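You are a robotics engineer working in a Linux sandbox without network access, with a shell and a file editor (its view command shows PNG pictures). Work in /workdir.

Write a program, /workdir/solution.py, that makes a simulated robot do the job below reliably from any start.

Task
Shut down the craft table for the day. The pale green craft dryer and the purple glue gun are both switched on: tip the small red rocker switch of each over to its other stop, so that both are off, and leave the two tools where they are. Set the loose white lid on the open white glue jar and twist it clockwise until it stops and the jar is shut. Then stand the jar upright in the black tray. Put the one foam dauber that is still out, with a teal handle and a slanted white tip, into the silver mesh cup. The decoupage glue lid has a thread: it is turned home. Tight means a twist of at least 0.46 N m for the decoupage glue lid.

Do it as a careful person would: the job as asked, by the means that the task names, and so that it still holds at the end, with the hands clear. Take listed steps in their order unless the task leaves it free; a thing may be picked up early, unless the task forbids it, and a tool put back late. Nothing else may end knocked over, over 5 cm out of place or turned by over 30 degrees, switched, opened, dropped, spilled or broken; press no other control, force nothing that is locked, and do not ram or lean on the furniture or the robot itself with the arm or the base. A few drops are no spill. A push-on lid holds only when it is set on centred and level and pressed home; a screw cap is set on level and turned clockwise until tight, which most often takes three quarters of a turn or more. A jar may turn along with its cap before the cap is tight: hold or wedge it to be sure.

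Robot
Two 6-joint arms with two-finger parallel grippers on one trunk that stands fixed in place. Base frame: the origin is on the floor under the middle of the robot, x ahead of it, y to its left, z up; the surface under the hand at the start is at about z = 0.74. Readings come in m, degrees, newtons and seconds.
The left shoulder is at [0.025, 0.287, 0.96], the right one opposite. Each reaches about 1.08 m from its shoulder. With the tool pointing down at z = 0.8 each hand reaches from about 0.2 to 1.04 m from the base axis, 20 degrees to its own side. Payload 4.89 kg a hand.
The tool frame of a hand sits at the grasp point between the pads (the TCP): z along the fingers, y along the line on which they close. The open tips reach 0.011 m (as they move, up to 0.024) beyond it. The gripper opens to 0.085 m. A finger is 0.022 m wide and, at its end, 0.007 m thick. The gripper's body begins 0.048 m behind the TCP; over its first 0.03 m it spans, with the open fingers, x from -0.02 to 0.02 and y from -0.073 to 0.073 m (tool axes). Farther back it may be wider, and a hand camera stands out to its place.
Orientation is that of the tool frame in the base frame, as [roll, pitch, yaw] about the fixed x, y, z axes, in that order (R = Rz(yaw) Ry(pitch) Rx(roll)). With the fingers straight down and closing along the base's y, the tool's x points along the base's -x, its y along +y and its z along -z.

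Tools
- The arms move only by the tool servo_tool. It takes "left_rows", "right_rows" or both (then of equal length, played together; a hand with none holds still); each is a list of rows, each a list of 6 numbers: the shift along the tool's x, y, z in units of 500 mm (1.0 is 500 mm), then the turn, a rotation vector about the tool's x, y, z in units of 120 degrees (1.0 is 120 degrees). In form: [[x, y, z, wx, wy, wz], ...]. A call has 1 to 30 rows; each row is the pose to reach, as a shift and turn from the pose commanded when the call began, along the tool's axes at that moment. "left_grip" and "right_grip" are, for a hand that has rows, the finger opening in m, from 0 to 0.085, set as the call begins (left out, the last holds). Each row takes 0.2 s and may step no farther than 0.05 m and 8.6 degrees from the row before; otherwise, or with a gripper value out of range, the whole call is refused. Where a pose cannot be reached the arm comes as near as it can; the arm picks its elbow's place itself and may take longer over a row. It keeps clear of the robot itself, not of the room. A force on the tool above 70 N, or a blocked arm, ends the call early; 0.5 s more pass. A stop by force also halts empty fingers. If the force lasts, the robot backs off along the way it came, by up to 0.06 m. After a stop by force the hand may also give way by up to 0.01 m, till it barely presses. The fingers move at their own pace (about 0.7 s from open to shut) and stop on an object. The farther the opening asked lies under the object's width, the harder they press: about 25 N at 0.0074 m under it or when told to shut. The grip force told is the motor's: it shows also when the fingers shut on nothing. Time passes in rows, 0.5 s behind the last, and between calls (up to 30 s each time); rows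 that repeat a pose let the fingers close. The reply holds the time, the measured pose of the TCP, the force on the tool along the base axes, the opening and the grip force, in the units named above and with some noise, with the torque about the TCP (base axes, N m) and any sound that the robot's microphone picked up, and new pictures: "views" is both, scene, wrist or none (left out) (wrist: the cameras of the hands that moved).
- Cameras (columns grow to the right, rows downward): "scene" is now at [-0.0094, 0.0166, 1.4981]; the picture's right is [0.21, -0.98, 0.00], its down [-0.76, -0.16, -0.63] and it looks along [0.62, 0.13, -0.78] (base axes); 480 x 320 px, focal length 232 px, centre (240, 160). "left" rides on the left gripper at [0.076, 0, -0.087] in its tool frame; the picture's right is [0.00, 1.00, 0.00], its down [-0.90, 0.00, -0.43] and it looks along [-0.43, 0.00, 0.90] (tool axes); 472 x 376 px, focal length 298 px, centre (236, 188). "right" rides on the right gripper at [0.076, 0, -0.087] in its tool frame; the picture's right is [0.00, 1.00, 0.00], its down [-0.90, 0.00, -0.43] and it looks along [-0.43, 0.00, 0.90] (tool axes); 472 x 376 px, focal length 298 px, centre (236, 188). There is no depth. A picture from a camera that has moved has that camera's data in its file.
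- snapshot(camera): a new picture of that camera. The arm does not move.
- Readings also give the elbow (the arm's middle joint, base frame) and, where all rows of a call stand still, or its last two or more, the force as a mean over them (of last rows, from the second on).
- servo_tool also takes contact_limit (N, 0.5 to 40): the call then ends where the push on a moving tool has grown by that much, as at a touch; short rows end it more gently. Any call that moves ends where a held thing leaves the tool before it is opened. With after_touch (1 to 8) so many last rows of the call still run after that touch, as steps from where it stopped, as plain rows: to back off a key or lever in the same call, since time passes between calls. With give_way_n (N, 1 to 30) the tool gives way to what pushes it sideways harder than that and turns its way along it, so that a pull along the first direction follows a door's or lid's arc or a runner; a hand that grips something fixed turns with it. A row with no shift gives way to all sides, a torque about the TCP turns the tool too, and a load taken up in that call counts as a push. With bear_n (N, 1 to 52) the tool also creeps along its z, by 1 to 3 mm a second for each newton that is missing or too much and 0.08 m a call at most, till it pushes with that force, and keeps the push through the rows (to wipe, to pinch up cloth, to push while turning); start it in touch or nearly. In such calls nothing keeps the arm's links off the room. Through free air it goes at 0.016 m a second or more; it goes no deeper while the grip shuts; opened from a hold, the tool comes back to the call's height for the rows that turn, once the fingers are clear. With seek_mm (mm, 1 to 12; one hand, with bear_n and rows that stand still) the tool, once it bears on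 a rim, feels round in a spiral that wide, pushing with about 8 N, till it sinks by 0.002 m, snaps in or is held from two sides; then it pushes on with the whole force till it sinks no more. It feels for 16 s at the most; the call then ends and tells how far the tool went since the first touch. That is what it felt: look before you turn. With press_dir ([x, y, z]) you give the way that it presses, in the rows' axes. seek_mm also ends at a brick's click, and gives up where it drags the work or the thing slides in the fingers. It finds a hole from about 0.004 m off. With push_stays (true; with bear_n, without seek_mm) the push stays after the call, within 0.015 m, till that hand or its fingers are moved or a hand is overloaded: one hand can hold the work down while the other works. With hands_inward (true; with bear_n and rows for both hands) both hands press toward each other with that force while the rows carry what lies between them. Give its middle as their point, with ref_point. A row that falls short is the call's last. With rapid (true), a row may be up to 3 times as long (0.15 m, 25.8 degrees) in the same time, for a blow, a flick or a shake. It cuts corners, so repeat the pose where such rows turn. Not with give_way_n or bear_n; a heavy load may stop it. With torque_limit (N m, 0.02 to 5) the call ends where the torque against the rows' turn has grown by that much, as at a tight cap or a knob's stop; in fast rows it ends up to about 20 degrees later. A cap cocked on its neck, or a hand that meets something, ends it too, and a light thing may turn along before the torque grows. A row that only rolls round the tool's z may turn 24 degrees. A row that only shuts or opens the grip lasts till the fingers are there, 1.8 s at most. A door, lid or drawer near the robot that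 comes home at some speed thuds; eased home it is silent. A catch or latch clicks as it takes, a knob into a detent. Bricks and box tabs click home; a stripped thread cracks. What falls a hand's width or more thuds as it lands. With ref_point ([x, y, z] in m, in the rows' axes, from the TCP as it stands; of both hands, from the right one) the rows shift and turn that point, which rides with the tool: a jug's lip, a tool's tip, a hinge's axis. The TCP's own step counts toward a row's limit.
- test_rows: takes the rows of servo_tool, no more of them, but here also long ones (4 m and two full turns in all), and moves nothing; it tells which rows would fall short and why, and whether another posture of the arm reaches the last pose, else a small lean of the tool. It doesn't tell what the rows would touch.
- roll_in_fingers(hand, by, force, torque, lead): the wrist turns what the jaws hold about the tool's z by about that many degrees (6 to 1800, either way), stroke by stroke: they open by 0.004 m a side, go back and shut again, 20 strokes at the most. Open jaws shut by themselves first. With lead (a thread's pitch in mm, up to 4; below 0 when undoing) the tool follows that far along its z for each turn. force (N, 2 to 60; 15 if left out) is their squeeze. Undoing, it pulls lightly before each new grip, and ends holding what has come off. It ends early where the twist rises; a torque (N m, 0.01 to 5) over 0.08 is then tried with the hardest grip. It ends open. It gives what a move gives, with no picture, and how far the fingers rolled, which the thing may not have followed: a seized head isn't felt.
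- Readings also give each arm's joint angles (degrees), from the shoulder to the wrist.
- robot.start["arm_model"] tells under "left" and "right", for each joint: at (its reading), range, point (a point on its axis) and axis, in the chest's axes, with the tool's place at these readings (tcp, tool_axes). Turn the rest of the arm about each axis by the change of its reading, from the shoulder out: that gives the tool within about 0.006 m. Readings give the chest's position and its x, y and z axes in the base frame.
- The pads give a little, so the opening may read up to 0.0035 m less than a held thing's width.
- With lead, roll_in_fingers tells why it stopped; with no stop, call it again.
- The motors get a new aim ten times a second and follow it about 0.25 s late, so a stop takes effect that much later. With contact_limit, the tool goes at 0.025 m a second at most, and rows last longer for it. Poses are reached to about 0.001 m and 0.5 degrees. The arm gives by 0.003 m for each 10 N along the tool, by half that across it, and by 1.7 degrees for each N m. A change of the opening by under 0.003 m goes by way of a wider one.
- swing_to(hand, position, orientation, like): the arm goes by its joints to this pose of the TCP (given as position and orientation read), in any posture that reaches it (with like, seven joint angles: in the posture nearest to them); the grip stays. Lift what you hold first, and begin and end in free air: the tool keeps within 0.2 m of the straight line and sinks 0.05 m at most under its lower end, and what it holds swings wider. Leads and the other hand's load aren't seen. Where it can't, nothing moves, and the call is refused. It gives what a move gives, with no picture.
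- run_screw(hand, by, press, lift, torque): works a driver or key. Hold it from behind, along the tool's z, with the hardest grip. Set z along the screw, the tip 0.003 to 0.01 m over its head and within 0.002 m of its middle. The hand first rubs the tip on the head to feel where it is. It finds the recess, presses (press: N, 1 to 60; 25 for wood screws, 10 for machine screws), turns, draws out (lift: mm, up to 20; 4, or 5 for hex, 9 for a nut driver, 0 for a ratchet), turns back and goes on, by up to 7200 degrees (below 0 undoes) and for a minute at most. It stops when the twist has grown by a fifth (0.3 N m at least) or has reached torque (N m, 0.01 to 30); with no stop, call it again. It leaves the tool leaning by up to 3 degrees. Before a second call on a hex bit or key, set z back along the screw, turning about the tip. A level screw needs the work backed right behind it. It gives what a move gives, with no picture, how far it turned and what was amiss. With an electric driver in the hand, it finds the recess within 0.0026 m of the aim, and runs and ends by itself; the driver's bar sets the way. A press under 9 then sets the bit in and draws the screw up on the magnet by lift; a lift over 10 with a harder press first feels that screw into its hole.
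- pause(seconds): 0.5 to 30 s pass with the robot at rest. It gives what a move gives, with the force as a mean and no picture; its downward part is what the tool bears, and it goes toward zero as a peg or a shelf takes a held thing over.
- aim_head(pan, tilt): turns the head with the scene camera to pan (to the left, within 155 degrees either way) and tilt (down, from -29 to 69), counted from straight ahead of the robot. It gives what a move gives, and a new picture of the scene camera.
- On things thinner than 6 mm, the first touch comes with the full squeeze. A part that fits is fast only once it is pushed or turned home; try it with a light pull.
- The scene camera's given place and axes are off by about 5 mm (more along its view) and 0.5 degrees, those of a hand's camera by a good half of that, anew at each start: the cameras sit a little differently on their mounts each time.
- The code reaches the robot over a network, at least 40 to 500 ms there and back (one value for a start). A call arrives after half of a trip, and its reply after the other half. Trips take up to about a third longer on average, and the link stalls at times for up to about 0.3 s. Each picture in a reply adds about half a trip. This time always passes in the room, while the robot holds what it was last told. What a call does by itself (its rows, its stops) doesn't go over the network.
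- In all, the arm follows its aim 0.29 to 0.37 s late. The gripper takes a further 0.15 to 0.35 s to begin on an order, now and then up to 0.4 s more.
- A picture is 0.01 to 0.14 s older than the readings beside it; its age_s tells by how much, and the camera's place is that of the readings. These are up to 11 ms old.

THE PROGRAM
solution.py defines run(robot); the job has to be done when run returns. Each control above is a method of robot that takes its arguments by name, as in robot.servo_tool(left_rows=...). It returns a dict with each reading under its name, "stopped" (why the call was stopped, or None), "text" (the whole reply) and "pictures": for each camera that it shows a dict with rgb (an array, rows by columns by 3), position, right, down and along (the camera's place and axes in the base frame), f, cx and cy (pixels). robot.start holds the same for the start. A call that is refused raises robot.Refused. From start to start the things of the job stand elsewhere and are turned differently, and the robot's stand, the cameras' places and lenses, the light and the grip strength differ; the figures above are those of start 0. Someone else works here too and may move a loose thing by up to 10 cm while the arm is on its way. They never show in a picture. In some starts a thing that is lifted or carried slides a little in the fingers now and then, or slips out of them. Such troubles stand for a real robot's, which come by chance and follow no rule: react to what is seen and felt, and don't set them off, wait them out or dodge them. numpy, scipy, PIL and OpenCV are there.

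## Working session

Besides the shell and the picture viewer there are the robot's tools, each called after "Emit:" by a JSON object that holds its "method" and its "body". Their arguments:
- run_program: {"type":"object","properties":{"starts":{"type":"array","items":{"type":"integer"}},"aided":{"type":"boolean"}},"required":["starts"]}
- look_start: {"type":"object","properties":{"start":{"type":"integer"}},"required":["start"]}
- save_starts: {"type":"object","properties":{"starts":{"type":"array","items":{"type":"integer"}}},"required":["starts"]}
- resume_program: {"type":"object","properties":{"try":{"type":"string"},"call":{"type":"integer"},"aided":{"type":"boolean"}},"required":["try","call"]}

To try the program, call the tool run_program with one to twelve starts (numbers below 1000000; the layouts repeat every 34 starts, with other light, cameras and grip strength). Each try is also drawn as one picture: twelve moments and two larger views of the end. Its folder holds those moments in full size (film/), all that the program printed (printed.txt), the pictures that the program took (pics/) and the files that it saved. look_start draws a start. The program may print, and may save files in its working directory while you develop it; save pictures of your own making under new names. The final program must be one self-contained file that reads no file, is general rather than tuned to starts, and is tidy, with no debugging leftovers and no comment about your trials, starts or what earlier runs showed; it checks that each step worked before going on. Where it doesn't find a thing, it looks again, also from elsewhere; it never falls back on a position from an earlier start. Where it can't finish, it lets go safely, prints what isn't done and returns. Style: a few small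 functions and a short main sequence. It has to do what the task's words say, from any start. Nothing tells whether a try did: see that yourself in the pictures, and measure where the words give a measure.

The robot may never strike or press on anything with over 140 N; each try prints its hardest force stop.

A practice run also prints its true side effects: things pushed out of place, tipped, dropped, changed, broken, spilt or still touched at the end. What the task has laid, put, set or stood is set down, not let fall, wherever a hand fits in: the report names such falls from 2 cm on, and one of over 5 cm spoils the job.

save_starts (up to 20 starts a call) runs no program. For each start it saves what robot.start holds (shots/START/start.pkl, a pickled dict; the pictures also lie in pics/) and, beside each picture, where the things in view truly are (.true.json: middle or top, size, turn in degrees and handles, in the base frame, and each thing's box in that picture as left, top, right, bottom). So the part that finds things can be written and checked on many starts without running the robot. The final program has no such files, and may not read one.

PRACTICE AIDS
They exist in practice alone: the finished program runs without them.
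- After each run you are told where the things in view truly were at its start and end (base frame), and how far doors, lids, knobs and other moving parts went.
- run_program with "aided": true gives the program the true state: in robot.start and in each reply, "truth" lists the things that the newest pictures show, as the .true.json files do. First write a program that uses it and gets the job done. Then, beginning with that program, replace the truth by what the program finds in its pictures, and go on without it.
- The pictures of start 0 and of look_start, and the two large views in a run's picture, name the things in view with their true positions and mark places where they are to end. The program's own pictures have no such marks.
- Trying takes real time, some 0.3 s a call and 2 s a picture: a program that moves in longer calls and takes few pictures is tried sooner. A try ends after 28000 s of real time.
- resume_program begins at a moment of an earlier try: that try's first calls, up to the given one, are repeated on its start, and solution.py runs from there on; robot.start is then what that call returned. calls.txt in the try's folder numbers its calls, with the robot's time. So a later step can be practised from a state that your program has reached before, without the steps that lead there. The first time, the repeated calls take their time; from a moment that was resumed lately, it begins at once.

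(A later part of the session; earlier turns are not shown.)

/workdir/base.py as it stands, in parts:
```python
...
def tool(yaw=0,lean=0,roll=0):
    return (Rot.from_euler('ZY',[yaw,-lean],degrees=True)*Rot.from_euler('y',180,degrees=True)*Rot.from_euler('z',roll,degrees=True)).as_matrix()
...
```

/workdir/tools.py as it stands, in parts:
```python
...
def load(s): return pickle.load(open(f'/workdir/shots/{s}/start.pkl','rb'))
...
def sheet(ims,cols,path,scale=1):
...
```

View /workdir/v/a.png

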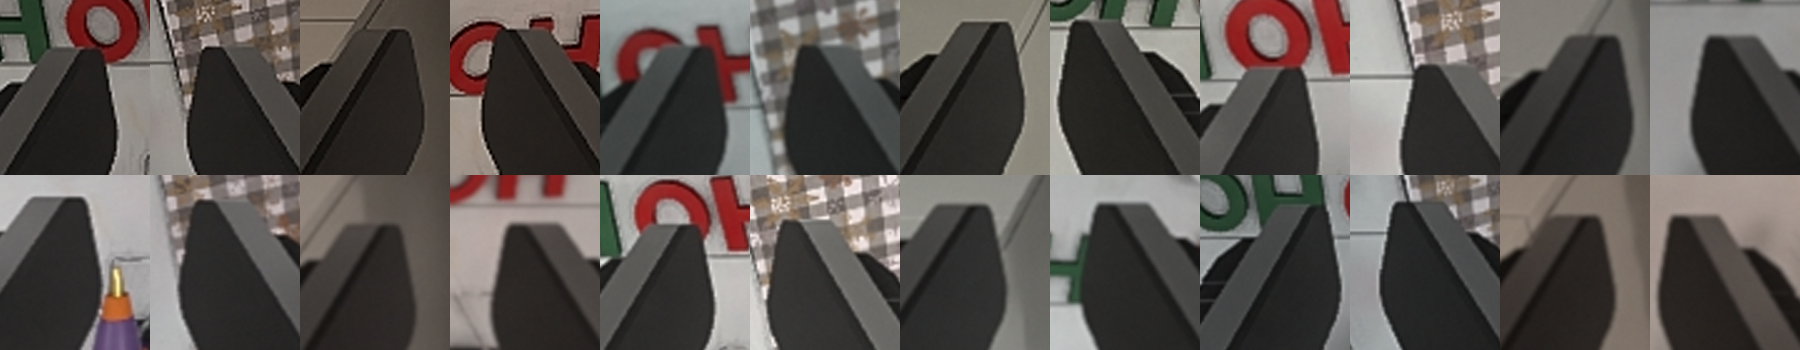

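Emit:
{"method": "run_program", "body": {"starts": [1,3,4,6,7,9,12,16,17,19,21,22], "aided": true}}

```text
start 1: the program ran to its end; ended at 7 s after 3 calls; force stops 0; side effects: none; picture: runs/008_start1/film.png
truly, at the start (base frame, m): craft dryer switch middle [0.946, -0.226, 0.801], turned to 10.0 degrees (shut -10.0, open 10.0); glue gun switch middle [1.019, -0.005, 0.753], turned to 10.0 degrees (shut -10.0, open 10.0); decoupage glue jar middle [0.548, -0.188, 0.788], turned -48.0 degrees; black drip tray top [0.355, -0.088, 0.743], turned -95.0 degrees; chisel foam dauber middle [0.617, -0.324, 0.76], turned 103.0 degrees; mesh pen cup middle [0.868, 0.239, 0.792], turned -90.0 degrees; chisel foam dauber head middle [0.618, -0.328, 0.803]; masking tape roll middle [0.47, 0.15, 0.746], turned -90.0 degrees; house-shaped wooden box middle [0.693, 0.211, 0.758], turned -130.0 degrees; red house plaque middle [0.689, 0.207, 0.749], turned -130.0 degrees; black candle holder middle [0.788, 0.22, 0.799], turned -90.0 degrees; decoupage glue lid middle [0.66, -0.02, 0.747], turned -90.0 degrees; white o letter middle [0.764, -0.301, 0.743], turned -94.0 degrees; round foam dauber head middle [0.852, 0.228, 0.804]; white h letter middle [0.76, -0.241, 0.743], turned -87.0 degrees; red h letter middle [0.76, 0.015, 0.743], turned -86.0 degrees
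truly, at the end (base frame, m): craft dryer switch middle [0.946, -0.226, 0.801], turned to 10.0 degrees (shut -10.0, open 10.0); glue gun switch middle [1.019, -0.005, 0.753], turned to 10.0 degrees (shut -10.0, open 10.0); decoupage glue jar middle [0.548, -0.188, 0.788], turned -48.0 degrees; black drip tray top [0.355, -0.088, 0.743], turned -95.0 degrees; mesh pen cup middle [0.868, 0.239, 0.792], turned -90.0 degrees; round foam dauber head middle [0.852, 0.228, 0.804]; short foam dauber head middle [0.867, 0.258, 0.793]; glue stick in the gun middle [1.005, -0.008, 0.858], slid to 0.0 (shut 0.0, open 0.048); black candle holder middle [0.788, 0.22, 0.799], turned -90.0 degrees; glue gun trigger middle [0.939, -0.005, 0.802], turned to -0.0 degrees (shut 0.0, open 16.0); craft dryer middle [0.949, -0.225, 0.77], turned -177.0 degrees; hot glue gun middle [0.944, -0.005, 0.803], turned 178.0 degrees; paste tub lid middle [0.957, 0.2, 0.779], turned 60.0 degrees; round foam dauber middle [0.852, 0.228, 0.759], turned -90.0 degrees; short foam dauber middle [0.867, 0.258, 0.758], turned -90.0 degrees; green h letter middle [0.764, -0.113, 0.743], turned -92.0 degrees
truly, parts that move: craft dryer switch turns from -10 (shut) to 10 (open) degrees: 10 at the start, 10 to 10 on the way, 10 at the end; glue gun switch turns from -10 (shut) to 10 (open) degrees: 10 at the start, 10 to 10 on the way, 10 at the end; glue stick in the gun slides from 0 (shut) to 48 (open) mm: 0 at the start, 0 to 0 on the way, 0 at the end; glue gun trigger turns from 0 (shut) to 16 (open) degrees: -0 at the start, -0 to -0 on the way, -0 at the end

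start 3: the program ran to its end; ended at 7 s after 3 calls; force stops 0; side effects: none; picture: runs/008_start3/film.png
truly, at the start (base frame, m): craft dryer switch middle [0.896, -0.276, 0.801], turned to 10.0 degrees (shut -10.0, open 10.0); glue gun switch middle [0.969, -0.055, 0.753], turned to 10.0 degrees (shut -10.0, open 10.0); decoupage glue jar middle [0.607, -0.24, 0.788], turned -98.0 degrees; black drip tray top [0.345, -0.133, 0.743], turned 25.0 degrees; chisel foam dauber middle [0.496, -0.001, 0.76], turned -16.0 degrees; mesh pen cup middle [0.818, 0.189, 0.792], turned -90.0 degrees; chisel foam dauber head middle [0.493, 0.0, 0.803]; house-shaped wooden box middle [0.643, 0.161, 0.758], turned -130.0 degrees; red house plaque middle [0.639, 0.157, 0.749], turned -130.0 degrees; black candle holder middle [0.737, 0.17, 0.799], turned -90.0 degrees; masking tape roll middle [0.42, 0.1, 0.746], turned -90.0 degrees; round foam dauber head middle [0.802, 0.178, 0.804]; decoupage glue lid middle [0.61, -0.07, 0.747], turned -90.0 degrees; short foam dauber head middle [0.817, 0.208, 0.793]; red h letter middle [0.71, -0.035, 0.743], turned -86.0 degrees; round foam dauber middle [0.802, 0.178, 0.759], turned -90.0 degrees
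truly, at the end (base frame, m): craft dryer switch middle [0.896, -0.276, 0.801], turned to 10.0 degrees (shut -10.0, open 10.0); glue gun switch middle [0.969, -0.055, 0.753], turned to 10.0 degrees (shut -10.0, open 10.0); decoupage glue jar middle [0.607, -0.24, 0.788], turned -98.0 degrees; black drip tray top [0.345, -0.133, 0.743], turned 25.0 degrees; chisel foam dauber middle [0.496, -0.001, 0.76], turned -16.0 degrees; mesh pen cup middle [0.818, 0.189, 0.792], turned -90.0 degrees; glue stick in the gun middle [0.955, -0.057, 0.858], slid to 0.0 (shut 0.0, open 0.048); glue gun trigger middle [0.889, -0.055, 0.802], turned to -0.0 degrees (shut 0.0, open 16.0); round foam dauber head middle [0.802, 0.178, 0.804]; hot glue gun middle [0.894, -0.055, 0.803], turned 178.0 degrees; short foam dauber head middle [0.817, 0.208, 0.793]; paste tub lid middle [0.907, 0.15, 0.779], turned 60.0 degrees; craft dryer middle [0.899, -0.275, 0.77], turned -177.0 degrees; black candle holder middle [0.737, 0.17, 0.799], turned -90.0 degrees; short foam dauber middle [0.817, 0.208, 0.758], turned -90.0 degrees; round foam dauber middle [0.802, 0.178, 0.759], turned -90.0 degrees
truly, parts that move: craft dryer switch turns from -10 (shut) to 10 (open) degrees: 10 at the start, 10 to 10 on the way, 10 at the end; glue gun switch turns from -10 (shut) to 10 (open) degrees: 10 at the start, 10 to 10 on the way, 10 at the end; glue stick in the gun slides from 0 (shut) to 48 (open) mm: 0 at the start, 0 to 0 on the way, 0 at the end; glue gun trigger turns from 0 (shut) to 16 (open) degrees: -0 at the start, -0 to -0 on the way, -0 at the end

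start 4: the program ran to its end; ended at 7 s after 3 calls; force stops 0; side effects: none; picture: runs/008_start4/film.png
truly, at the start (base frame, m): craft dryer switch middle [0.946, -0.226, 0.801], turned to 10.0 degrees (shut -10.0, open 10.0); glue gun switch middle [1.019, -0.005, 0.753], turned to 10.0 degrees (shut -10.0, open 10.0); decoupage glue jar middle [0.519, -0.197, 0.788], turned 22.0 degrees; black drip tray top [0.388, 0.014, 0.743], turned 96.0 degrees; chisel foam dauber middle [0.519, -0.328, 0.76], turned 87.0 degrees; mesh pen cup middle [0.868, 0.239, 0.792], turned -90.0 degrees; chisel foam dauber head middle [0.518, -0.332, 0.803]; masking tape roll middle [0.47, 0.15, 0.746], turned -90.0 degrees; house-shaped wooden box middle [0.693, 0.211, 0.758], turned -130.0 degrees; red house plaque middle [0.689, 0.207, 0.749], turned -130.0 degrees; black candle holder middle [0.788, 0.22, 0.799], turned -90.0 degrees; black drip tray middle [0.389, 0.014, 0.748], turned 96.0 degrees; decoupage glue lid middle [0.66, -0.02, 0.747], turned -90.0 degrees; round foam dauber head middle [0.852, 0.228, 0.804]
truly, at the end (base frame, m): craft dryer switch middle [0.946, -0.226, 0.801], turned to 10.0 degrees (shut -10.0, open 10.0); glue gun switch middle [1.019, -0.005, 0.753], turned to 10.0 degrees (shut -10.0, open 10.0); decoupage glue jar middle [0.519, -0.197, 0.788], turned 22.0 degrees; black drip tray top [0.388, 0.014, 0.743], turned 96.0 degrees; chisel foam dauber middle [0.519, -0.328, 0.76], turned 87.0 degrees; mesh pen cup middle [0.868, 0.239, 0.792], turned -90.0 degrees; round foam dauber head middle [0.852, 0.228, 0.804]; short foam dauber head middle [0.867, 0.258, 0.793]; black candle holder middle [0.788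, 0.22, 0.799], turned -90.0 degrees; glue stick in the gun middle [1.005, -0.008, 0.858], slid to 0.0 (shut 0.0, open 0.048); glue gun trigger middle [0.939, -0.005, 0.802], turned to -0.0 degrees (shut 0.0, open 16.0); paste tub lid middle [0.957, 0.2, 0.779], turned 60.0 degrees; short foam dauber middle [0.867, 0.258, 0.758], turned -90.0 degrees; craft dryer middle [0.949, -0.225, 0.77], turned -177.0 degrees; hot glue gun middle [0.944, -0.005, 0.803], turned 178.0 degrees; green o letter middle [0.76, -0.173, 0.743], turned -84.0 degrees
truly, parts that move: craft dryer switch turns from -10 (shut) to 10 (open) degrees: 10 at the start, 10 to 10 on the way, 10 at the end; glue gun switch turns from -10 (shut) to 10 (open) degrees: 10 at the start, 10 to 10 on the way, 10 at the end; glue stick in the gun slides from 0 (shut) to 48 (open) mm: 0 at the start, 0 to 0 on the way, 0 at the end; glue gun trigger turns from 0 (shut) to 16 (open) degrees: -0 at the start, -0 to -0 on the way, -0 at the end

start 6: the program ran to its end; ended at 7 s after 3 calls; force stops 0; side effects: none; picture: runs/008_start6/film.png
truly, at the start (base frame, m): craft dryer switch middle [0.896, -0.176, 0.801], turned to 10.0 degrees (shut -10.0, open 10.0); glue gun switch middle [0.969, 0.045, 0.753], turned to 10.0 degrees (shut -10.0, open 10.0); decoupage glue jar middle [0.507, 0.052, 0.788], turned 134.0 degrees; black drip tray top [0.367, 0.002, 0.743], turned 4.0 degrees; chisel foam dauber middle [0.514, -0.097, 0.76], turned 156.0 degrees; mesh pen cup middle [0.818, 0.289, 0.792], turned -90.0 degrees; chisel foam dauber head middle [0.517, -0.099, 0.803]; masking tape roll middle [0.42, 0.2, 0.746], turned -90.0 degrees; house-shaped wooden box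 middle [0.643, 0.261, 0.758], turned -130.0 degrees; red house plaque middle [0.639, 0.257, 0.749], turned -130.0 degrees; black candle holder middle [0.737, 0.27, 0.799], turned -90.0 degrees; round foam dauber head middle [0.802, 0.278, 0.804]; decoupage glue lid middle [0.61, 0.03, 0.747], turned -90.0 degrees; white h letter middle [0.71, -0.191, 0.743], turned -87.0 degrees; green o letter middle [0.71, -0.123, 0.743], turned -84.0 degrees
truly, at the end (base frame, m): craft dryer switch middle [0.896, -0.176, 0.801], turned to 10.0 degrees (shut -10.0, open 10.0); glue gun switch middle [0.969, 0.045, 0.753], turned to 10.0 degrees (shut -10.0, open 10.0); decoupage glue jar middle [0.507, 0.052, 0.788], turned 134.0 degrees; black drip tray top [0.367, 0.002, 0.743], turned 4.0 degrees; chisel foam dauber middle [0.514, -0.097, 0.76], turned 156.0 degrees; mesh pen cup middle [0.818, 0.289, 0.792], turned -90.0 degrees; round foam dauber head middle [0.802, 0.278, 0.804]; craft dryer middle [0.899, -0.175, 0.77], turned -177.0 degrees; short foam dauber head middle [0.817, 0.308, 0.793]; paste tub lid middle [0.907, 0.25, 0.779], turned 60.0 degrees; glue stick in the gun middle [0.955, 0.043, 0.858], slid to 0.0 (shut 0.0, open 0.048); black candle holder middle [0.737, 0.27, 0.799], turned -90.0 degrees; blue paste tub middle [0.907, 0.25, 0.761], turned 60.0 degrees; short foam dauber middle [0.817, 0.308, 0.758], turned -90.0 degrees; glue gun trigger middle [0.889, 0.045, 0.802], turned to -0.0 degrees (shut 0.0, open 16.0); hot glue gun middle [0.894, 0.045, 0.803], turned 178.0 degrees
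truly, parts that move: craft dryer switch turns from -10 (shut) to 10 (open) degrees: 10 at the start, 10 to 10 on the way, 10 at the end; glue gun switch turns from -10 (shut) to 10 (open) degrees: 10 at the start, 10 to 10 on the way, 10 at the end; glue stick in the gun slides from 0 (shut) to 48 (open) mm: 0 at the start, 0 to 0 on the way, 0 at the end; glue gun trigger turns from 0 (shut) to 16 (open) degrees: -0 at the start, -0 to -0 on the way, -0 at the end

start 7: the program ran to its end; ended at 8 s after 3 calls; force stops 0; side effects: none; picture: runs/008_start7/film.png
truly, at the start (base frame, m): craft dryer switch middle [0.896, -0.176, 0.801], turned to 10.0 degrees (shut -10.0, open 10.0); glue gun switch middle [0.969, 0.045, 0.753], turned to 10.0 degrees (shut -10.0, open 10.0); decoupage glue jar middle [0.495, 0.087, 0.788], turned -29.0 degrees; black drip tray top [0.297, 0.132, 0.743], turned -8.0 degrees; chisel foam dauber middle [0.621, -0.053, 0.76], turned -172.0 degrees; mesh pen cup middle [0.818, 0.289, 0.792], turned -90.0 degrees; house-shaped wooden box middle [0.643, 0.261, 0.758], turned -130.0 degrees; masking tape roll middle [0.42, 0.2, 0.746], turned -90.0 degrees; red house plaque middle [0.639, 0.257, 0.749], turned -130.0 degrees; black candle holder middle [0.738, 0.27, 0.799], turned -90.0 degrees
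truly, at the end (base frame, m): craft dryer switch middle [0.896, -0.176, 0.801], turned to 10.0 degrees (shut -10.0, open 10.0); glue gun switch middle [0.969, 0.045, 0.753], turned to 10.0 degrees (shut -10.0, open 10.0); decoupage glue jar middle [0.495, 0.087, 0.788], turned -29.0 degrees; black drip tray top [0.297, 0.132, 0.743], turned -8.0 degrees; chisel foam dauber middle [0.621, -0.053, 0.76], turned -172.0 degrees; mesh pen cup middle [0.818, 0.289, 0.792], turned -90.0 degrees; round foam dauber head middle [0.802, 0.278, 0.804]; short foam dauber head middle [0.817, 0.308, 0.793]; craft dryer middle [0.899, -0.175, 0.77], turned -177.0 degrees; paste tub lid middle [0.907, 0.25, 0.779], turned 60.0 degrees; glue stick in the gun middle [0.955, 0.042, 0.858], slid to 0.0 (shut 0.0, open 0.048); black candle holder middle [0.738, 0.27, 0.799], turned -90.0 degrees; blue paste tub middle [0.907, 0.25, 0.761], turned 60.0 degrees; round foam dauber middle [0.802, 0.278, 0.759], turned -90.0 degrees; short foam dauber middle [0.817, 0.308, 0.758], turned -90.0 degrees; glue gun trigger middle [0.889, 0.045, 0.802], turned to -0.0 degrees (shut 0.0, open 16.0)
truly, parts that move: craft dryer switch turns from -10 (shut) to 10 (open) degrees: 10 at the start, 10 to 10 on the way, 10 at the end; glue gun switch turns from -10 (shut) to 10 (open) degrees: 10 at the start, 10 to 10 on the way, 10 at the end; glue stick in the gun slides from 0 (shut) to 48 (open) mm: 0 at the start, 0 to 0 on the way, 0 at the end; glue gun trigger turns from 0 (shut) to 16 (open) degrees: -0 at the start, -0 to -0 on the way, -0 at the end

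start 9: the program ran to its end; ended at 6 s after 3 calls; force stops 0; side effects: none; picture: runs/008_start9/film.png
truly, at the start (base frame, m): craft dryer switch middle [0.896, -0.176, 0.801], turned to 10.0 degrees (shut -10.0, open 10.0); glue gun switch middle [0.969, 0.045, 0.753], turned to 10.0 degrees (shut -10.0, open 10.0); decoupage glue jar middle [0.563, -0.15, 0.788], turned 18.0 degrees; black drip tray top [0.3, -0.075, 0.743], turned 149.0 degrees; chisel foam dauber middle [0.521, -0.08, 0.76], turned -44.0 degrees; mesh pen cup middle [0.818, 0.289, 0.792], turned -90.0 degrees; chisel foam dauber head middle [0.519, -0.077, 0.803]; house-shaped wooden box middle [0.643, 0.261, 0.758], turned -130.0 degrees; white o letter middle [0.714, -0.251, 0.743], turned -94.0 degrees; masking tape roll middle [0.42, 0.2, 0.746], turned -90.0 degrees; red house plaque middle [0.639, 0.257, 0.749], turned -130.0 degrees; white h letter middle [0.71, -0.191, 0.743], turned -87.0 degrees; black candle holder middle [0.738, 0.27, 0.799], turned -90.0 degrees; green o letter middle [0.71, -0.123, 0.743], turned -84.0 degrees; black drip tray middle [0.301, -0.074, 0.748], turned 149.0 degrees
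truly, at the end (base frame, m): craft dryer switch middle [0.896, -0.176, 0.801], turned to 10.0 degrees (shut -10.0, open 10.0); glue gun switch middle [0.969, 0.045, 0.753], turned to 10.0 degrees (shut -10.0, open 10.0); decoupage glue jar middle [0.563, -0.15, 0.788], turned 18.0 degrees; black drip tray top [0.3, -0.075, 0.743], turned 149.0 degrees; chisel foam dauber middle [0.521, -0.08, 0.76], turned -44.0 degrees; mesh pen cup middle [0.818, 0.289, 0.792], turned -90.0 degrees; round foam dauber head middle [0.802, 0.278, 0.804]; craft dryer middle [0.899, -0.175, 0.77], turned -177.0 degrees; short foam dauber head middle [0.817, 0.308, 0.793]; paste tub lid middle [0.907, 0.25, 0.779], turned 60.0 degrees; glue stick in the gun middle [0.955, 0.042, 0.858], slid to 0.0 (shut 0.0, open 0.048); black candle holder middle [0.738, 0.27, 0.799], turned -90.0 degrees; blue paste tub middle [0.907, 0.25, 0.761], turned 60.0 degrees; round foam dauber middle [0.802, 0.278, 0.759], turned -90.0 degrees; short foam dauber middle [0.817, 0.308, 0.758], turned -90.0 degrees; glue gun trigger middle [0.889, 0.045, 0.802], turned to -0.0 degrees (shut 0.0, open 16.0)
truly, parts that move: craft dryer switch turns from -10 (shut) to 10 (open) degrees: 10 at the start, 10 to 10 on the way, 10 at the end; glue gun switch turns from -10 (shut) to 10 (open) degrees: 10 at the start, 10 to 10 on the way, 10 at the end; glue stick in the gun slides from 0 (shut) to 48 (open) mm: 0 at the start, 0 to 0 on the way, 0 at the end; glue gun trigger turns from 0 (shut) to 16 (open) degrees: -0 at the start, -0 to -0 on the way, -0 at the end

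start 12: the program ran to its end; ended at 7 s after 3 calls; force stops 0; side effects: none; picture: runs/008_start12/film.png
truly, at the start (base frame, m): craft dryer switch middle [0.896, -0.226, 0.801], turned to 10.0 degrees (shut -10.0, open 10.0); decoupage glue jar middle [0.498, -0.062, 0.788], turned -70.0 degrees; black drip tray top [0.324, -0.087, 0.743], turned -129.0 degrees; chisel foam dauber middle [0.54, -0.308, 0.76], turned 112.0 degrees; mesh pen cup middle [0.818, 0.239, 0.792], turned -90.0 degrees; chisel foam dauber head middle [0.541, -0.312, 0.803]; white o letter middle [0.714, -0.301, 0.743], turned -94.0 degrees; white h letter middle [0.71, -0.241, 0.743], turned -87.0 degrees; green o letter middle [0.71, -0.173, 0.743], turned -84.0 degrees; green h letter middle [0.714, -0.113, 0.743], turned -92.0 degrees; house-shaped wooden box middle [0.643, 0.211, 0.758], turned -130.0 degrees; red house plaque middle [0.639, 0.207, 0.749], turned -130.0 degrees; black candle holder middle [0.738, 0.22, 0.799], turned -90.0 degrees; masking tape roll middle [0.42, 0.15, 0.746], turned -90.0 degrees; decoupage glue lid middle [0.61, -0.02, 0.747], turned -90.0 degrees; round foam dauber head middle [0.802, 0.228, 0.804]
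truly, at the end (base frame, m): craft dryer switch middle [0.896, -0.226, 0.801], turned to 10.0 degrees (shut -10.0, open 10.0); glue gun switch middle [0.969, -0.005, 0.753], turned to 10.0 degrees (shut -10.0, open 10.0); decoupage glue jar middle [0.498, -0.062, 0.788], turned -70.0 degrees; black drip tray top [0.324, -0.087, 0.743], turned -129.0 degrees; chisel foam dauber middle [0.54, -0.308, 0.76], turned 112.0 degrees; mesh pen cup middle [0.818, 0.239, 0.792], turned -90.0 degrees; glue stick in the gun middle [0.955, -0.008, 0.858], slid to 0.0 (shut 0.0, open 0.048); round foam dauber head middle [0.802, 0.228, 0.804]; short foam dauber head middle [0.817, 0.258, 0.793]; glue gun trigger middle [0.889, -0.005, 0.802], turned to -0.0 degrees (shut 0.0, open 16.0); craft dryer middle [0.899, -0.225, 0.77], turned -177.0 degrees; paste tub lid middle [0.907, 0.2, 0.779], turned 60.0 degrees; hot glue gun middle [0.894, -0.005, 0.803], turned 178.0 degrees; black candle holder middle [0.738, 0.22, 0.799], turned -90.0 degrees; short foam dauber middle [0.817, 0.258, 0.758], turned -90.0 degrees; round foam dauber middle [0.802, 0.228, 0.759], turned -90.0 degrees
truly, parts that move: craft dryer switch turns from -10 (shut) to 10 (open) degrees: 10 at the start, 10 to 10 on the way, 10 at the end; glue gun switch turns from -10 (shut) to 10 (open) degrees: 10 at the start, 10 to 10 on the way, 10 at the end; glue stick in the gun slides from 0 (shut) to 48 (open) mm: 0 at the start, 0 to 0 on the way, 0 at the end; glue gun trigger turns from 0 (shut) to 16 (open) degrees: -0 at the start, -0 to -0 on the way, -0 at the end

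start 16: the program ran to its end; ended at 9 s after 3 calls; force stops 0; side effects: none; picture: runs/008_start16/film.png
truly, at the start (base frame, m): glue gun switch middle [1.019, -0.055, 0.753], turned to 10.0 degrees (shut -10.0, open 10.0); decoupage glue jar middle [0.616, -0.229, 0.788], turned -60.0 degrees; black drip tray top [0.426, -0.169, 0.743], turned -99.0 degrees; chisel foam dauber middle [0.529, -0.287, 0.76], turned 40.0 degrees; mesh pen cup middle [0.868, 0.189, 0.792], turned -90.0 degrees; masking tape roll middle [0.47, 0.1, 0.746], turned -90.0 degrees; chisel foam dauber head middle [0.526, -0.289, 0.803]; house-shaped wooden box middle [0.693, 0.161, 0.758], turned -130.0 degrees; red house plaque middle [0.689, 0.157, 0.749], turned -130.0 degrees; black candle holder middle [0.788, 0.17, 0.799], turned -90.0 degrees; white o letter middle [0.764, -0.351, 0.743], turned -94.0 degrees; decoupage glue lid middle [0.66, -0.07, 0.747], turned -90.0 degrees; round foam dauber head middle [0.852, 0.178, 0.804]; white h letter middle [0.76, -0.291, 0.743], turned -87.0 degrees; short foam dauber head middle [0.867, 0.208, 0.793]; red h letter middle [0.76, -0.035, 0.743], turned -86.0 degrees
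truly, at the end (base frame, m): craft dryer switch middle [0.946, -0.276, 0.801], turned to 10.0 degrees (shut -10.0, open 10.0); glue gun switch middle [1.019, -0.055, 0.753], turned to 10.0 degrees (shut -10.0, open 10.0); decoupage glue jar middle [0.616, -0.229, 0.788], turned -60.0 degrees; black drip tray top [0.426, -0.169, 0.743], turned -99.0 degrees; chisel foam dauber middle [0.529, -0.287, 0.76], turned 40.0 degrees; mesh pen cup middle [0.868, 0.189, 0.792], turned -90.0 degrees; glue stick in the gun middle [1.005, -0.058, 0.858], slid to 0.0 (shut 0.0, open 0.048); round foam dauber head middle [0.852, 0.178, 0.804]; short foam dauber head middle [0.867, 0.208, 0.793]; glue gun trigger middle [0.939, -0.055, 0.802], turned to -0.0 degrees (shut 0.0, open 16.0); hot glue gun middle [0.944, -0.055, 0.803], turned 178.0 degrees; black candle holder middle [0.788, 0.17, 0.799], turned -90.0 degrees; green h letter middle [0.764, -0.163, 0.743], turned -92.0 degrees; round foam dauber middle [0.852, 0.178, 0.759], turned -90.0 degrees; red o letter middle [0.764, -0.095, 0.743], turned -95.0 degrees; paste tub lid middle [0.957, 0.15, 0.779], turned 60.0 degrees
truly, parts that move: glue gun switch turns from -10 (shut) to 10 (open) degrees: 10 at the start, 10 to 10 on the way, 10 at the end; craft dryer switch turns from -10 (shut) to 10 (open) degrees: 10 at the start, 10 to 10 on the way, 10 at the end; glue stick in the gun slides from 0 (shut) to 48 (open) mm: 0 at the start, 0 to 0 on the way, 0 at the end; glue gun trigger turns from 0 (shut) to 16 (open) degrees: -0 at the start, -0 to -0 on the way, -0 at the end

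start 17: the program ran to its end; ended at 8 s after 3 calls; force stops 0; side effects: none; picture: runs/008_start17/film.png
truly, at the start (base frame, m): craft dryer switch middle [0.896, -0.176, 0.801], turned to 10.0 degrees (shut -10.0, open 10.0); glue gun switch middle [0.969, 0.045, 0.753], turned to 10.0 degrees (shut -10.0, open 10.0); decoupage glue jar middle [0.505, -0.019, 0.788], turned -98.0 degrees; black drip tray top [0.332, -0.009, 0.743], turned -69.0 degrees; chisel foam dauber middle [0.514, -0.22, 0.76], turned -26.0 degrees; mesh pen cup middle [0.818, 0.289, 0.792], turned -90.0 degrees; chisel foam dauber head middle [0.511, -0.218, 0.803]; white o letter middle [0.714, -0.251, 0.743], turned -94.0 degrees; white h letter middle [0.71, -0.191, 0.743], turned -87.0 degrees; green o letter middle [0.71, -0.123, 0.743], turned -84.0 degrees; house-shaped wooden box middle [0.643, 0.261, 0.758], turned -130.0 degrees; red house plaque middle [0.639, 0.257, 0.749], turned -130.0 degrees; black candle holder middle [0.738, 0.27, 0.799], turned -90.0 degrees; masking tape roll middle [0.42, 0.2, 0.746], turned -90.0 degrees; green h letter middle [0.714, -0.063, 0.743], turned -92.0 degrees; round foam dauber head middle [0.802, 0.278, 0.804]
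truly, at the end (base frame, m): craft dryer switch middle [0.896, -0.176, 0.801], turned to 10.0 degrees (shut -10.0, open 10.0); glue gun switch middle [0.969, 0.045, 0.753], turned to 10.0 degrees (shut -10.0, open 10.0); decoupage glue jar middle [0.505, -0.019, 0.788], turned -98.0 degrees; black drip tray top [0.332, -0.009, 0.743], turned -69.0 degrees; chisel foam dauber middle [0.514, -0.22, 0.76], turned -26.0 degrees; mesh pen cup middle [0.818, 0.289, 0.792], turned -90.0 degrees; round foam dauber head middle [0.802, 0.278, 0.804]; short foam dauber head middle [0.817, 0.308, 0.793]; craft dryer middle [0.899, -0.175, 0.77], turned -177.0 degrees; paste tub lid middle [0.907, 0.25, 0.779], turned 60.0 degrees; glue stick in the gun middle [0.955, 0.042, 0.858], slid to 0.0 (shut 0.0, open 0.048); black candle holder middle [0.738, 0.27, 0.799], turned -90.0 degrees; blue paste tub middle [0.907, 0.25, 0.761], turned 60.0 degrees; round foam dauber middle [0.802, 0.278, 0.759], turned -90.0 degrees; short foam dauber middle [0.817, 0.308, 0.758], turned -90.0 degrees; glue gun trigger middle [0.889, 0.045, 0.802], turned to -0.0 degrees (shut 0.0, open 16.0)
truly, parts that move: craft dryer switch turns from -10 (shut) to 10 (open) degrees: 10 at the start, 10 to 10 on the way, 10 at the end; glue gun switch turns from -10 (shut) to 10 (open) degrees: 10 at the start, 10 to 10 on the way, 10 at the end; glue stick in the gun slides from 0 (shut) to 48 (open) mm: 0 at the start, 0 to 0 on the way, 0 at the end; glue gun trigger turns from 0 (shut) to 16 (open) degrees: -0 at the start, -0 to -0 on the way, -0 at the end

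start 19: the program ran to its end; ended at 7 s after 3 calls; force stops 0; side effects: none; picture: runs/008_start19/film.png
truly, at the start (base frame, m): craft dryer switch middle [0.896, -0.076, 0.801], turned to 10.0 degrees (shut -10.0, open 10.0); glue gun switch middle [0.969, 0.145, 0.753], turned to 10.0 degrees (shut -10.0, open 10.0); decoupage glue jar middle [0.628, -0.038, 0.788], turned 0.0 degrees; black drip tray top [0.464, -0.005, 0.743], turned 18.0 degrees; chisel foam dauber middle [0.603, -0.131, 0.76], turned -135.0 degrees; mesh pen cup middle [0.818, 0.389, 0.792], turned -90.0 degrees; chisel foam dauber head middle [0.606, -0.129, 0.803]; house-shaped wooden box middle [0.643, 0.361, 0.758], turned -130.0 degrees; red house plaque middle [0.639, 0.357, 0.749], turned -130.0 degrees; masking tape roll middle [0.42, 0.3, 0.746], turned -90.0 degrees; black candle holder middle [0.738, 0.37, 0.799], turned -90.0 degrees; decoupage glue lid middle [0.61, 0.13, 0.747], turned -90.0 degrees; white o letter middle [0.714, -0.151, 0.743], turned -94.0 degrees; black drip tray middle [0.464, -0.007, 0.748], turned 18.0 degrees; round foam dauber head middle [0.802, 0.378, 0.804]; red h letter middle [0.71, 0.165, 0.743], turned -86.0 degrees
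truly, at the end (base frame, m): craft dryer switch middle [0.896, -0.076, 0.801], turned to 10.0 degrees (shut -10.0, open 10.0); glue gun switch middle [0.969, 0.145, 0.753], turned to 10.0 degrees (shut -10.0, open 10.0); decoupage glue jar middle [0.628, -0.038, 0.788], turned 0.0 degrees; black drip tray top [0.464, -0.005, 0.743], turned 18.0 degrees; chisel foam dauber middle [0.603, -0.131, 0.76], turned -135.0 degrees; mesh pen cup middle [0.818, 0.389, 0.792], turned -90.0 degrees; glue stick in the gun middle [0.955, 0.142, 0.858], slid to 0.0 (shut 0.0, open 0.048); craft dryer middle [0.899, -0.075, 0.77], turned -177.0 degrees; glue gun trigger middle [0.889, 0.145, 0.802], turned to -0.0 degrees (shut 0.0, open 16.0); hot glue gun middle [0.894, 0.145, 0.803], turned 178.0 degrees; round foam dauber head middle [0.802, 0.378, 0.804]; paste tub lid middle [0.907, 0.35, 0.779], turned 60.0 degrees; short foam dauber head middle [0.817, 0.408, 0.793]; black candle holder middle [0.738, 0.37, 0.799], turned -90.0 degrees; blue paste tub middle [0.907, 0.35, 0.761], turned 60.0 degrees; white o letter middle [0.714, -0.151, 0.743], turned -94.0 degrees
truly, parts that move: craft dryer switch turns from -10 (shut) to 10 (open) degrees: 10 at the start, 10 to 10 on the way, 10 at the end; glue gun switch turns from -10 (shut) to 10 (open) degrees: 10 at the start, 10 to 10 on the way, 10 at the end; glue stick in the gun slides from 0 (shut) to 48 (open) mm: 0 at the start, 0 to 0 on the way, 0 at the end; glue gun trigger turns from 0 (shut) to 16 (open) degrees: -0 at the start, -0 to -0 on the way, -0 at the end

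start 21: the program ran to its end; ended at 8 s after 3 calls; force stops 0; side effects: none; picture: runs/008_start21/film.png
truly, at the start (base frame, m): craft dryer switch middle [0.896, -0.226, 0.801], turned to 10.0 degrees (shut -10.0, open 10.0); glue gun switch middle [0.969, -0.005, 0.753], turned to 10.0 degrees (shut -10.0, open 10.0); decoupage glue jar middle [0.524, -0.011, 0.788], turned 60.0 degrees; black drip tray top [0.441, -0.14, 0.743], turned -69.0 degrees; chisel foam dauber middle [0.549, -0.321, 0.76], turned 148.0 degrees; mesh pen cup middle [0.818, 0.239, 0.792], turned -90.0 degrees; chisel foam dauber head middle [0.552, -0.323, 0.803]; white o letter middle [0.714, -0.301, 0.743], turned -94.0 degrees; white h letter middle [0.71, -0.241, 0.743], turned -87.0 degrees; house-shaped wooden box middle [0.643, 0.211, 0.758], turned -130.0 degrees; plywood gift tag middle [0.881, -0.655, 0.952], turned -88.0 degrees; red house plaque middle [0.639, 0.207, 0.749], turned -130.0 degrees; black candle holder middle [0.738, 0.22, 0.799], turned -90.0 degrees; masking tape roll middle [0.42, 0.15, 0.746], turned -90.0 degrees; green o letter middle [0.71, -0.173, 0.743], turned -84.0 degrees; round foam dauber head middle [0.802, 0.228, 0.804]
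truly, at the end (base frame, m): craft dryer switch middle [0.896, -0.226, 0.801], turned to 10.0 degrees (shut -10.0, open 10.0); glue gun switch middle [0.969, -0.005, 0.753], turned to 10.0 degrees (shut -10.0, open 10.0); decoupage glue jar middle [0.524, -0.011, 0.788], turned 60.0 degrees; black drip tray top [0.441, -0.14, 0.743], turned -69.0 degrees; chisel foam dauber middle [0.549, -0.321, 0.76], turned 148.0 degrees; mesh pen cup middle [0.818, 0.239, 0.792], turned -90.0 degrees; glue stick in the gun middle [0.955, -0.008, 0.858], slid to 0.0 (shut 0.0, open 0.048); round foam dauber head middle [0.802, 0.228, 0.804]; short foam dauber head middle [0.817, 0.258, 0.793]; craft dryer middle [0.899, -0.225, 0.77], turned -177.0 degrees; glue gun trigger middle [0.889, -0.005, 0.802], turned to -0.0 degrees (shut 0.0, open 16.0); paste tub lid middle [0.907, 0.2, 0.779], turned 60.0 degrees; hot glue gun middle [0.894, -0.005, 0.803], turned 178.0 degrees; black candle holder middle [0.738, 0.22, 0.799], turned -90.0 degrees; short foam dauber middle [0.817, 0.258, 0.758], turned -90.0 degrees; round foam dauber middle [0.802, 0.228, 0.759], turned -90.0 degrees
truly, parts that move: craft dryer switch turns from -10 (shut) to 10 (open) degrees: 10 at the start, 10 to 10 on the way, 10 at the end; glue gun switch turns from -10 (shut) to 10 (open) degrees: 10 at the start, 10 to 10 on the way, 10 at the end; glue stick in the gun slides from 0 (shut) to 48 (open) mm: 0 at the start, 0 to 0 on the way, 0 at the end; glue gun trigger turns from 0 (shut) to 16 (open) degrees: -0 at the start, -0 to -0 on the way, -0 at the end

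start 22: the program ran to its end; ended at 7 s after 3 calls; force stops 0; side effects: none; picture: runs/008_start22/film.png
truly, at the start (base frame, m): craft dryer switch middle [0.896, -0.226, 0.801], turned to 10.0 degrees (shut -10.0, open 10.0); glue gun switch middle [0.969, -0.005, 0.753], turned to 10.0 degrees (shut -10.0, open 10.0); decoupage glue jar middle [0.497, -0.13, 0.788], turned 66.0 degrees; black drip tray top [0.294, 0.176, 0.743], turned 176.0 degrees; chisel foam dauber middle [0.571, -0.078, 0.76], turned -2.0 degrees; mesh pen cup middle [1.032, 0.225, 0.792], turned 89.0 degrees; chisel foam dauber head middle [0.567, -0.078, 0.803]; black candle holder middle [0.738, 0.22, 0.799], turned -90.0 degrees; house-shaped wooden box middle [0.643, 0.211, 0.758], turned -130.0 degrees; red house plaque middle [0.639, 0.207, 0.749], turned -130.0 degrees; masking tape roll middle [0.42, 0.15, 0.746], turned -90.0 degrees; decoupage glue lid middle [0.61, -0.02, 0.747], turned -90.0 degrees; green o letter middle [0.71, -0.173, 0.743], turned -84.0 degrees; white h letter middle [0.71, -0.241, 0.743], turned -87.0 degrees; green h letter middle [0.714, -0.113, 0.743], turned -92.0 degrees; white o letter middle [0.714, -0.301, 0.743], turned -94.0 degrees
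truly, at the end (base frame, m): craft dryer switch middle [0.896, -0.226, 0.801], turned to 10.0 degrees (shut -10.0, open 10.0); glue gun switch middle [0.969, -0.005, 0.753], turned to 10.0 degrees (shut -10.0, open 10.0); decoupage glue jar middle [0.497, -0.13, 0.788], turned 66.0 degrees; black drip tray top [0.294, 0.176, 0.743], turned 176.0 degrees; chisel foam dauber middle [0.571, -0.078, 0.76], turned -2.0 degrees; mesh pen cup middle [1.032, 0.225, 0.792], turned 89.0 degrees; glue stick in the gun middle [0.955, -0.008, 0.858], slid to 0.0 (shut 0.0, open 0.048); glue gun trigger middle [0.889, -0.005, 0.802], turned to -0.0 degrees (shut 0.0, open 16.0); craft dryer middle [0.899, -0.225, 0.77], turned -177.0 degrees; hot glue gun middle [0.894, -0.005, 0.803], turned 178.0 degrees; paste tub lid middle [0.907, 0.2, 0.779], turned 60.0 degrees; black candle holder middle [0.738, 0.22, 0.799], turned -90.0 degrees; blue paste tub middle [0.907, 0.2, 0.761], turned 60.0 degrees; green h letter middle [0.714, -0.113, 0.743], turned -92.0 degrees; round foam dauber head middle [1.048, 0.235, 0.804]; green o letter middle [0.71, -0.173, 0.743], turned -84.0 degrees
truly, parts that move: craft dryer switch turns from -10 (shut) to 10 (open) degrees: 10 at the start, 10 to 10 on the way, 10 at the end; glue gun switch turns from -10 (shut) to 10 (open) degrees: 10 at the start, 10 to 10 on the way, 10 at the end; glue stick in the gun slides from 0 (shut) to 48 (open) mm: 0 at the start, 0 to 0 on the way, 0 at the end; glue gun trigger turns from 0 (shut) to 16 (open) degrees: -0 at the start, -0 to -0 on the way, -0 at the end
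```

```bash
cd /workdir
cat > see.py <<'E'
import cv2
import numpy as np
from scipy import ndimage
from scipy.spatial.transform import Rotation
TABLE=0.74
UP=np.array([0,0,1.])
def grid(*axes):
    return np.stack(np.meshgrid(*axes, indexing="ij"), -1).reshape(-1, len(axes))

class View:
    def __init__(self, picture, shift=0.0):
        self.eye = np.array(picture["position"]) + shift
        self.axes = np.array([picture[k] for k in ("right", "down", "along")])
        self.f, self.centre = picture["f"], np.array([picture["cx"], picture["cy"]]) - 0.5
        rgb = np.asarray(picture["rgb"], np.float32)
        flat = rgb[::3, ::3].reshape(-1, 3)
        bright = flat.sum(1)
        white = np.median(flat[bright >= np.percentile(bright, 65)], axis=0)
        self.rgb = rgb / white
        self.grey = self.rgb.mean(2)
    def project(self, points):
        local = (points - self.eye) @ self.axes.T
        return self.centre + self.f * local[..., :2] / np.maximum(local[..., 2:], 1e-3)
    def sample(self, image, points, outside=0.0):
        uv = self.project(points)
        return ndimage.map_coordinates(image, [uv[..., 1], uv[..., 0]], order=1, cval=outside)
def climb(score, start, span, steps=9, rounds=4):
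    best, span = np.array(start, float), np.array(span, float)
    for _ in range(rounds):
        trials = best + grid(*[np.linspace(-s, s, steps) if s else [0] for s in span])
        values = score(trials)
        best, span = trials[np.argmax(values)], span * 2.5 / (steps - 1)
    return best, values.max()
def finger_probes(width, tip=0.011, e=0.0006):
    y=width/2
    t=np.linspace(0,1,8)[:,None]
    line=lambda a,b:np.array(a)+t*(np.array(b)-np.array(a))
    edges=[(line([.011,y+.002,tip],[.011,y+.005,tip]),[.6,0,.8]),
           (line([.007,y,tip],[-.005,y,tip]),[0,-1,0]),
           (line([-.011,y,tip-.008],[-.011,y,tip-.03]),[0,-1,0])]
    P=np.vstack([p for p,n in edges]); N=np.vstack([np.tile(n,(8,1)) for p,n in edges])
    P=np.vstack([P,P*[1,-1,1]]); N=np.vstack([N,N*[1,-1,1]])
    return P,N
def mount_error(replies, side):
    views=[View(r['pictures'][side]) for r in replies]
    image=np.sqrt(cv2.GaussianBlur(np.minimum(np.max([v.grey for v in views],0),1),(0,0),0.8))
    r=replies[-1]; p=np.array(r[side+'_position']); R=Rotation.from_euler('xyz',r[side+'_orientation'],degrees=True).as_matrix()
    P,N=finger_probes(0.085)
    def score(d,e):
        X=P[None]-d[:,None]
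        return (views[-1].sample(image,(X+e*N)@R.T+p)-views[-1].sample(image,(X-e*N)@R.T+p)).mean(1)
    d,_=climb(lambda d:score(d,0.0012),[0,0,0],[.012]*3,17,1)
    return climb(lambda d:score(d,0.0006),d,[.003]*3,9,3)
E
cat > t2.py <<'E'
from tools import *
from see import *
SS=[1,3,4,6,7,9,12,16,17,19,21,22]
ims=[];D=[]
for s in SS:
    rs=pickle.load(open(f'runs/008_start{s}/survey.pkl','rb'))
    for side in ('left','right'):
        d,v=mount_error(rs,side); D.append(d)
        r=rs[-1]; p=np.array(r[side+'_position']); R=Rotation.from_euler('xyz',r[side+'_orientation'],degrees=True).as_matrix()
        V=View(r['pictures'][side],R@d)
        if s in (1,3,4) :
            im=np.max([x['pictures'][side]['rgb'] for x in rs],0)
            c=cv2.resize(im[220:340,70:150],None,fx=4,fy=4,interpolation=cv2.INTER_CUBIC)
            for u in V.project(finger_probes(0.085)[0]@R.T+p): cv2.circle(c,(int((u[0]-70+.5)*4),int((u[1]-220+.5)*4)),1,(255,0,0),-1)
            ims.append(c)
        print(s,side,np.round(d*1000,1),round(v,2),end=' | ')
    print()
print(np.mean(D,0)*1000,np.std(D,0)*1000)
sheet(ims,6,'v/a.png',0.8)
E
python3 t2.py
```

```text
1 left [ 0.2 -1.4  0.9] 0.26 | 1 right [ 0.5  2.1 -5.2] 0.27 | 
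3 left [-6.1  1.6  3.1] 0.27 | 3 right [-1.6 -0.6  5.2] 0.26 | 
4 left [3.7 2.3 0.1] 0.24 | 4 right [-4.9  0.8  3.3] 0.26 | 
6 left [-3.7  0.9  2.5] 0.3 | 6 right [-1.5 -0.7 -4.3] 0.28 | 
7 left [-1.1  1.6 -1.8] 0.28 | 7 right [ 5.7 -1.1 -0.3] 0.27 | 
9 left [-2.8 -0.4 -0.2] 0.24 | 9 right [ 1.5  2.8 -0.5] 0.25 | 
12 left [-0.4 -1.7 -1.4] 0.27 | 12 right [ 2.9  1.  -1.7] 0.25 | 
16 left [-1.4  0.6  9.3] 0.27 | 16 right [-0.4  2.8  5. ] 0.29 | 
17 left [-2.2  1.4  1.6] 0.27 | 17 right [ 0.2 -6.2  0.6] 0.25 | 
19 left [-1.1  0.1  2.2] 0.24 | 19 right [2.3 1.  3.8] 0.28 | 
21 left [-2.2 -2.7  5.4] 0.3 | 21 right [-5.6 -3.1  6.9] 0.29 | 
22 left [-0.9 -0.1  3.1] 0.27 | 22 right [ 1.8 -1.4 -4.8] 0.28 | 
[-0.69799805 -0.01464844  1.3704834 ] [2.78853484 2.03635305 3.57447168]
```

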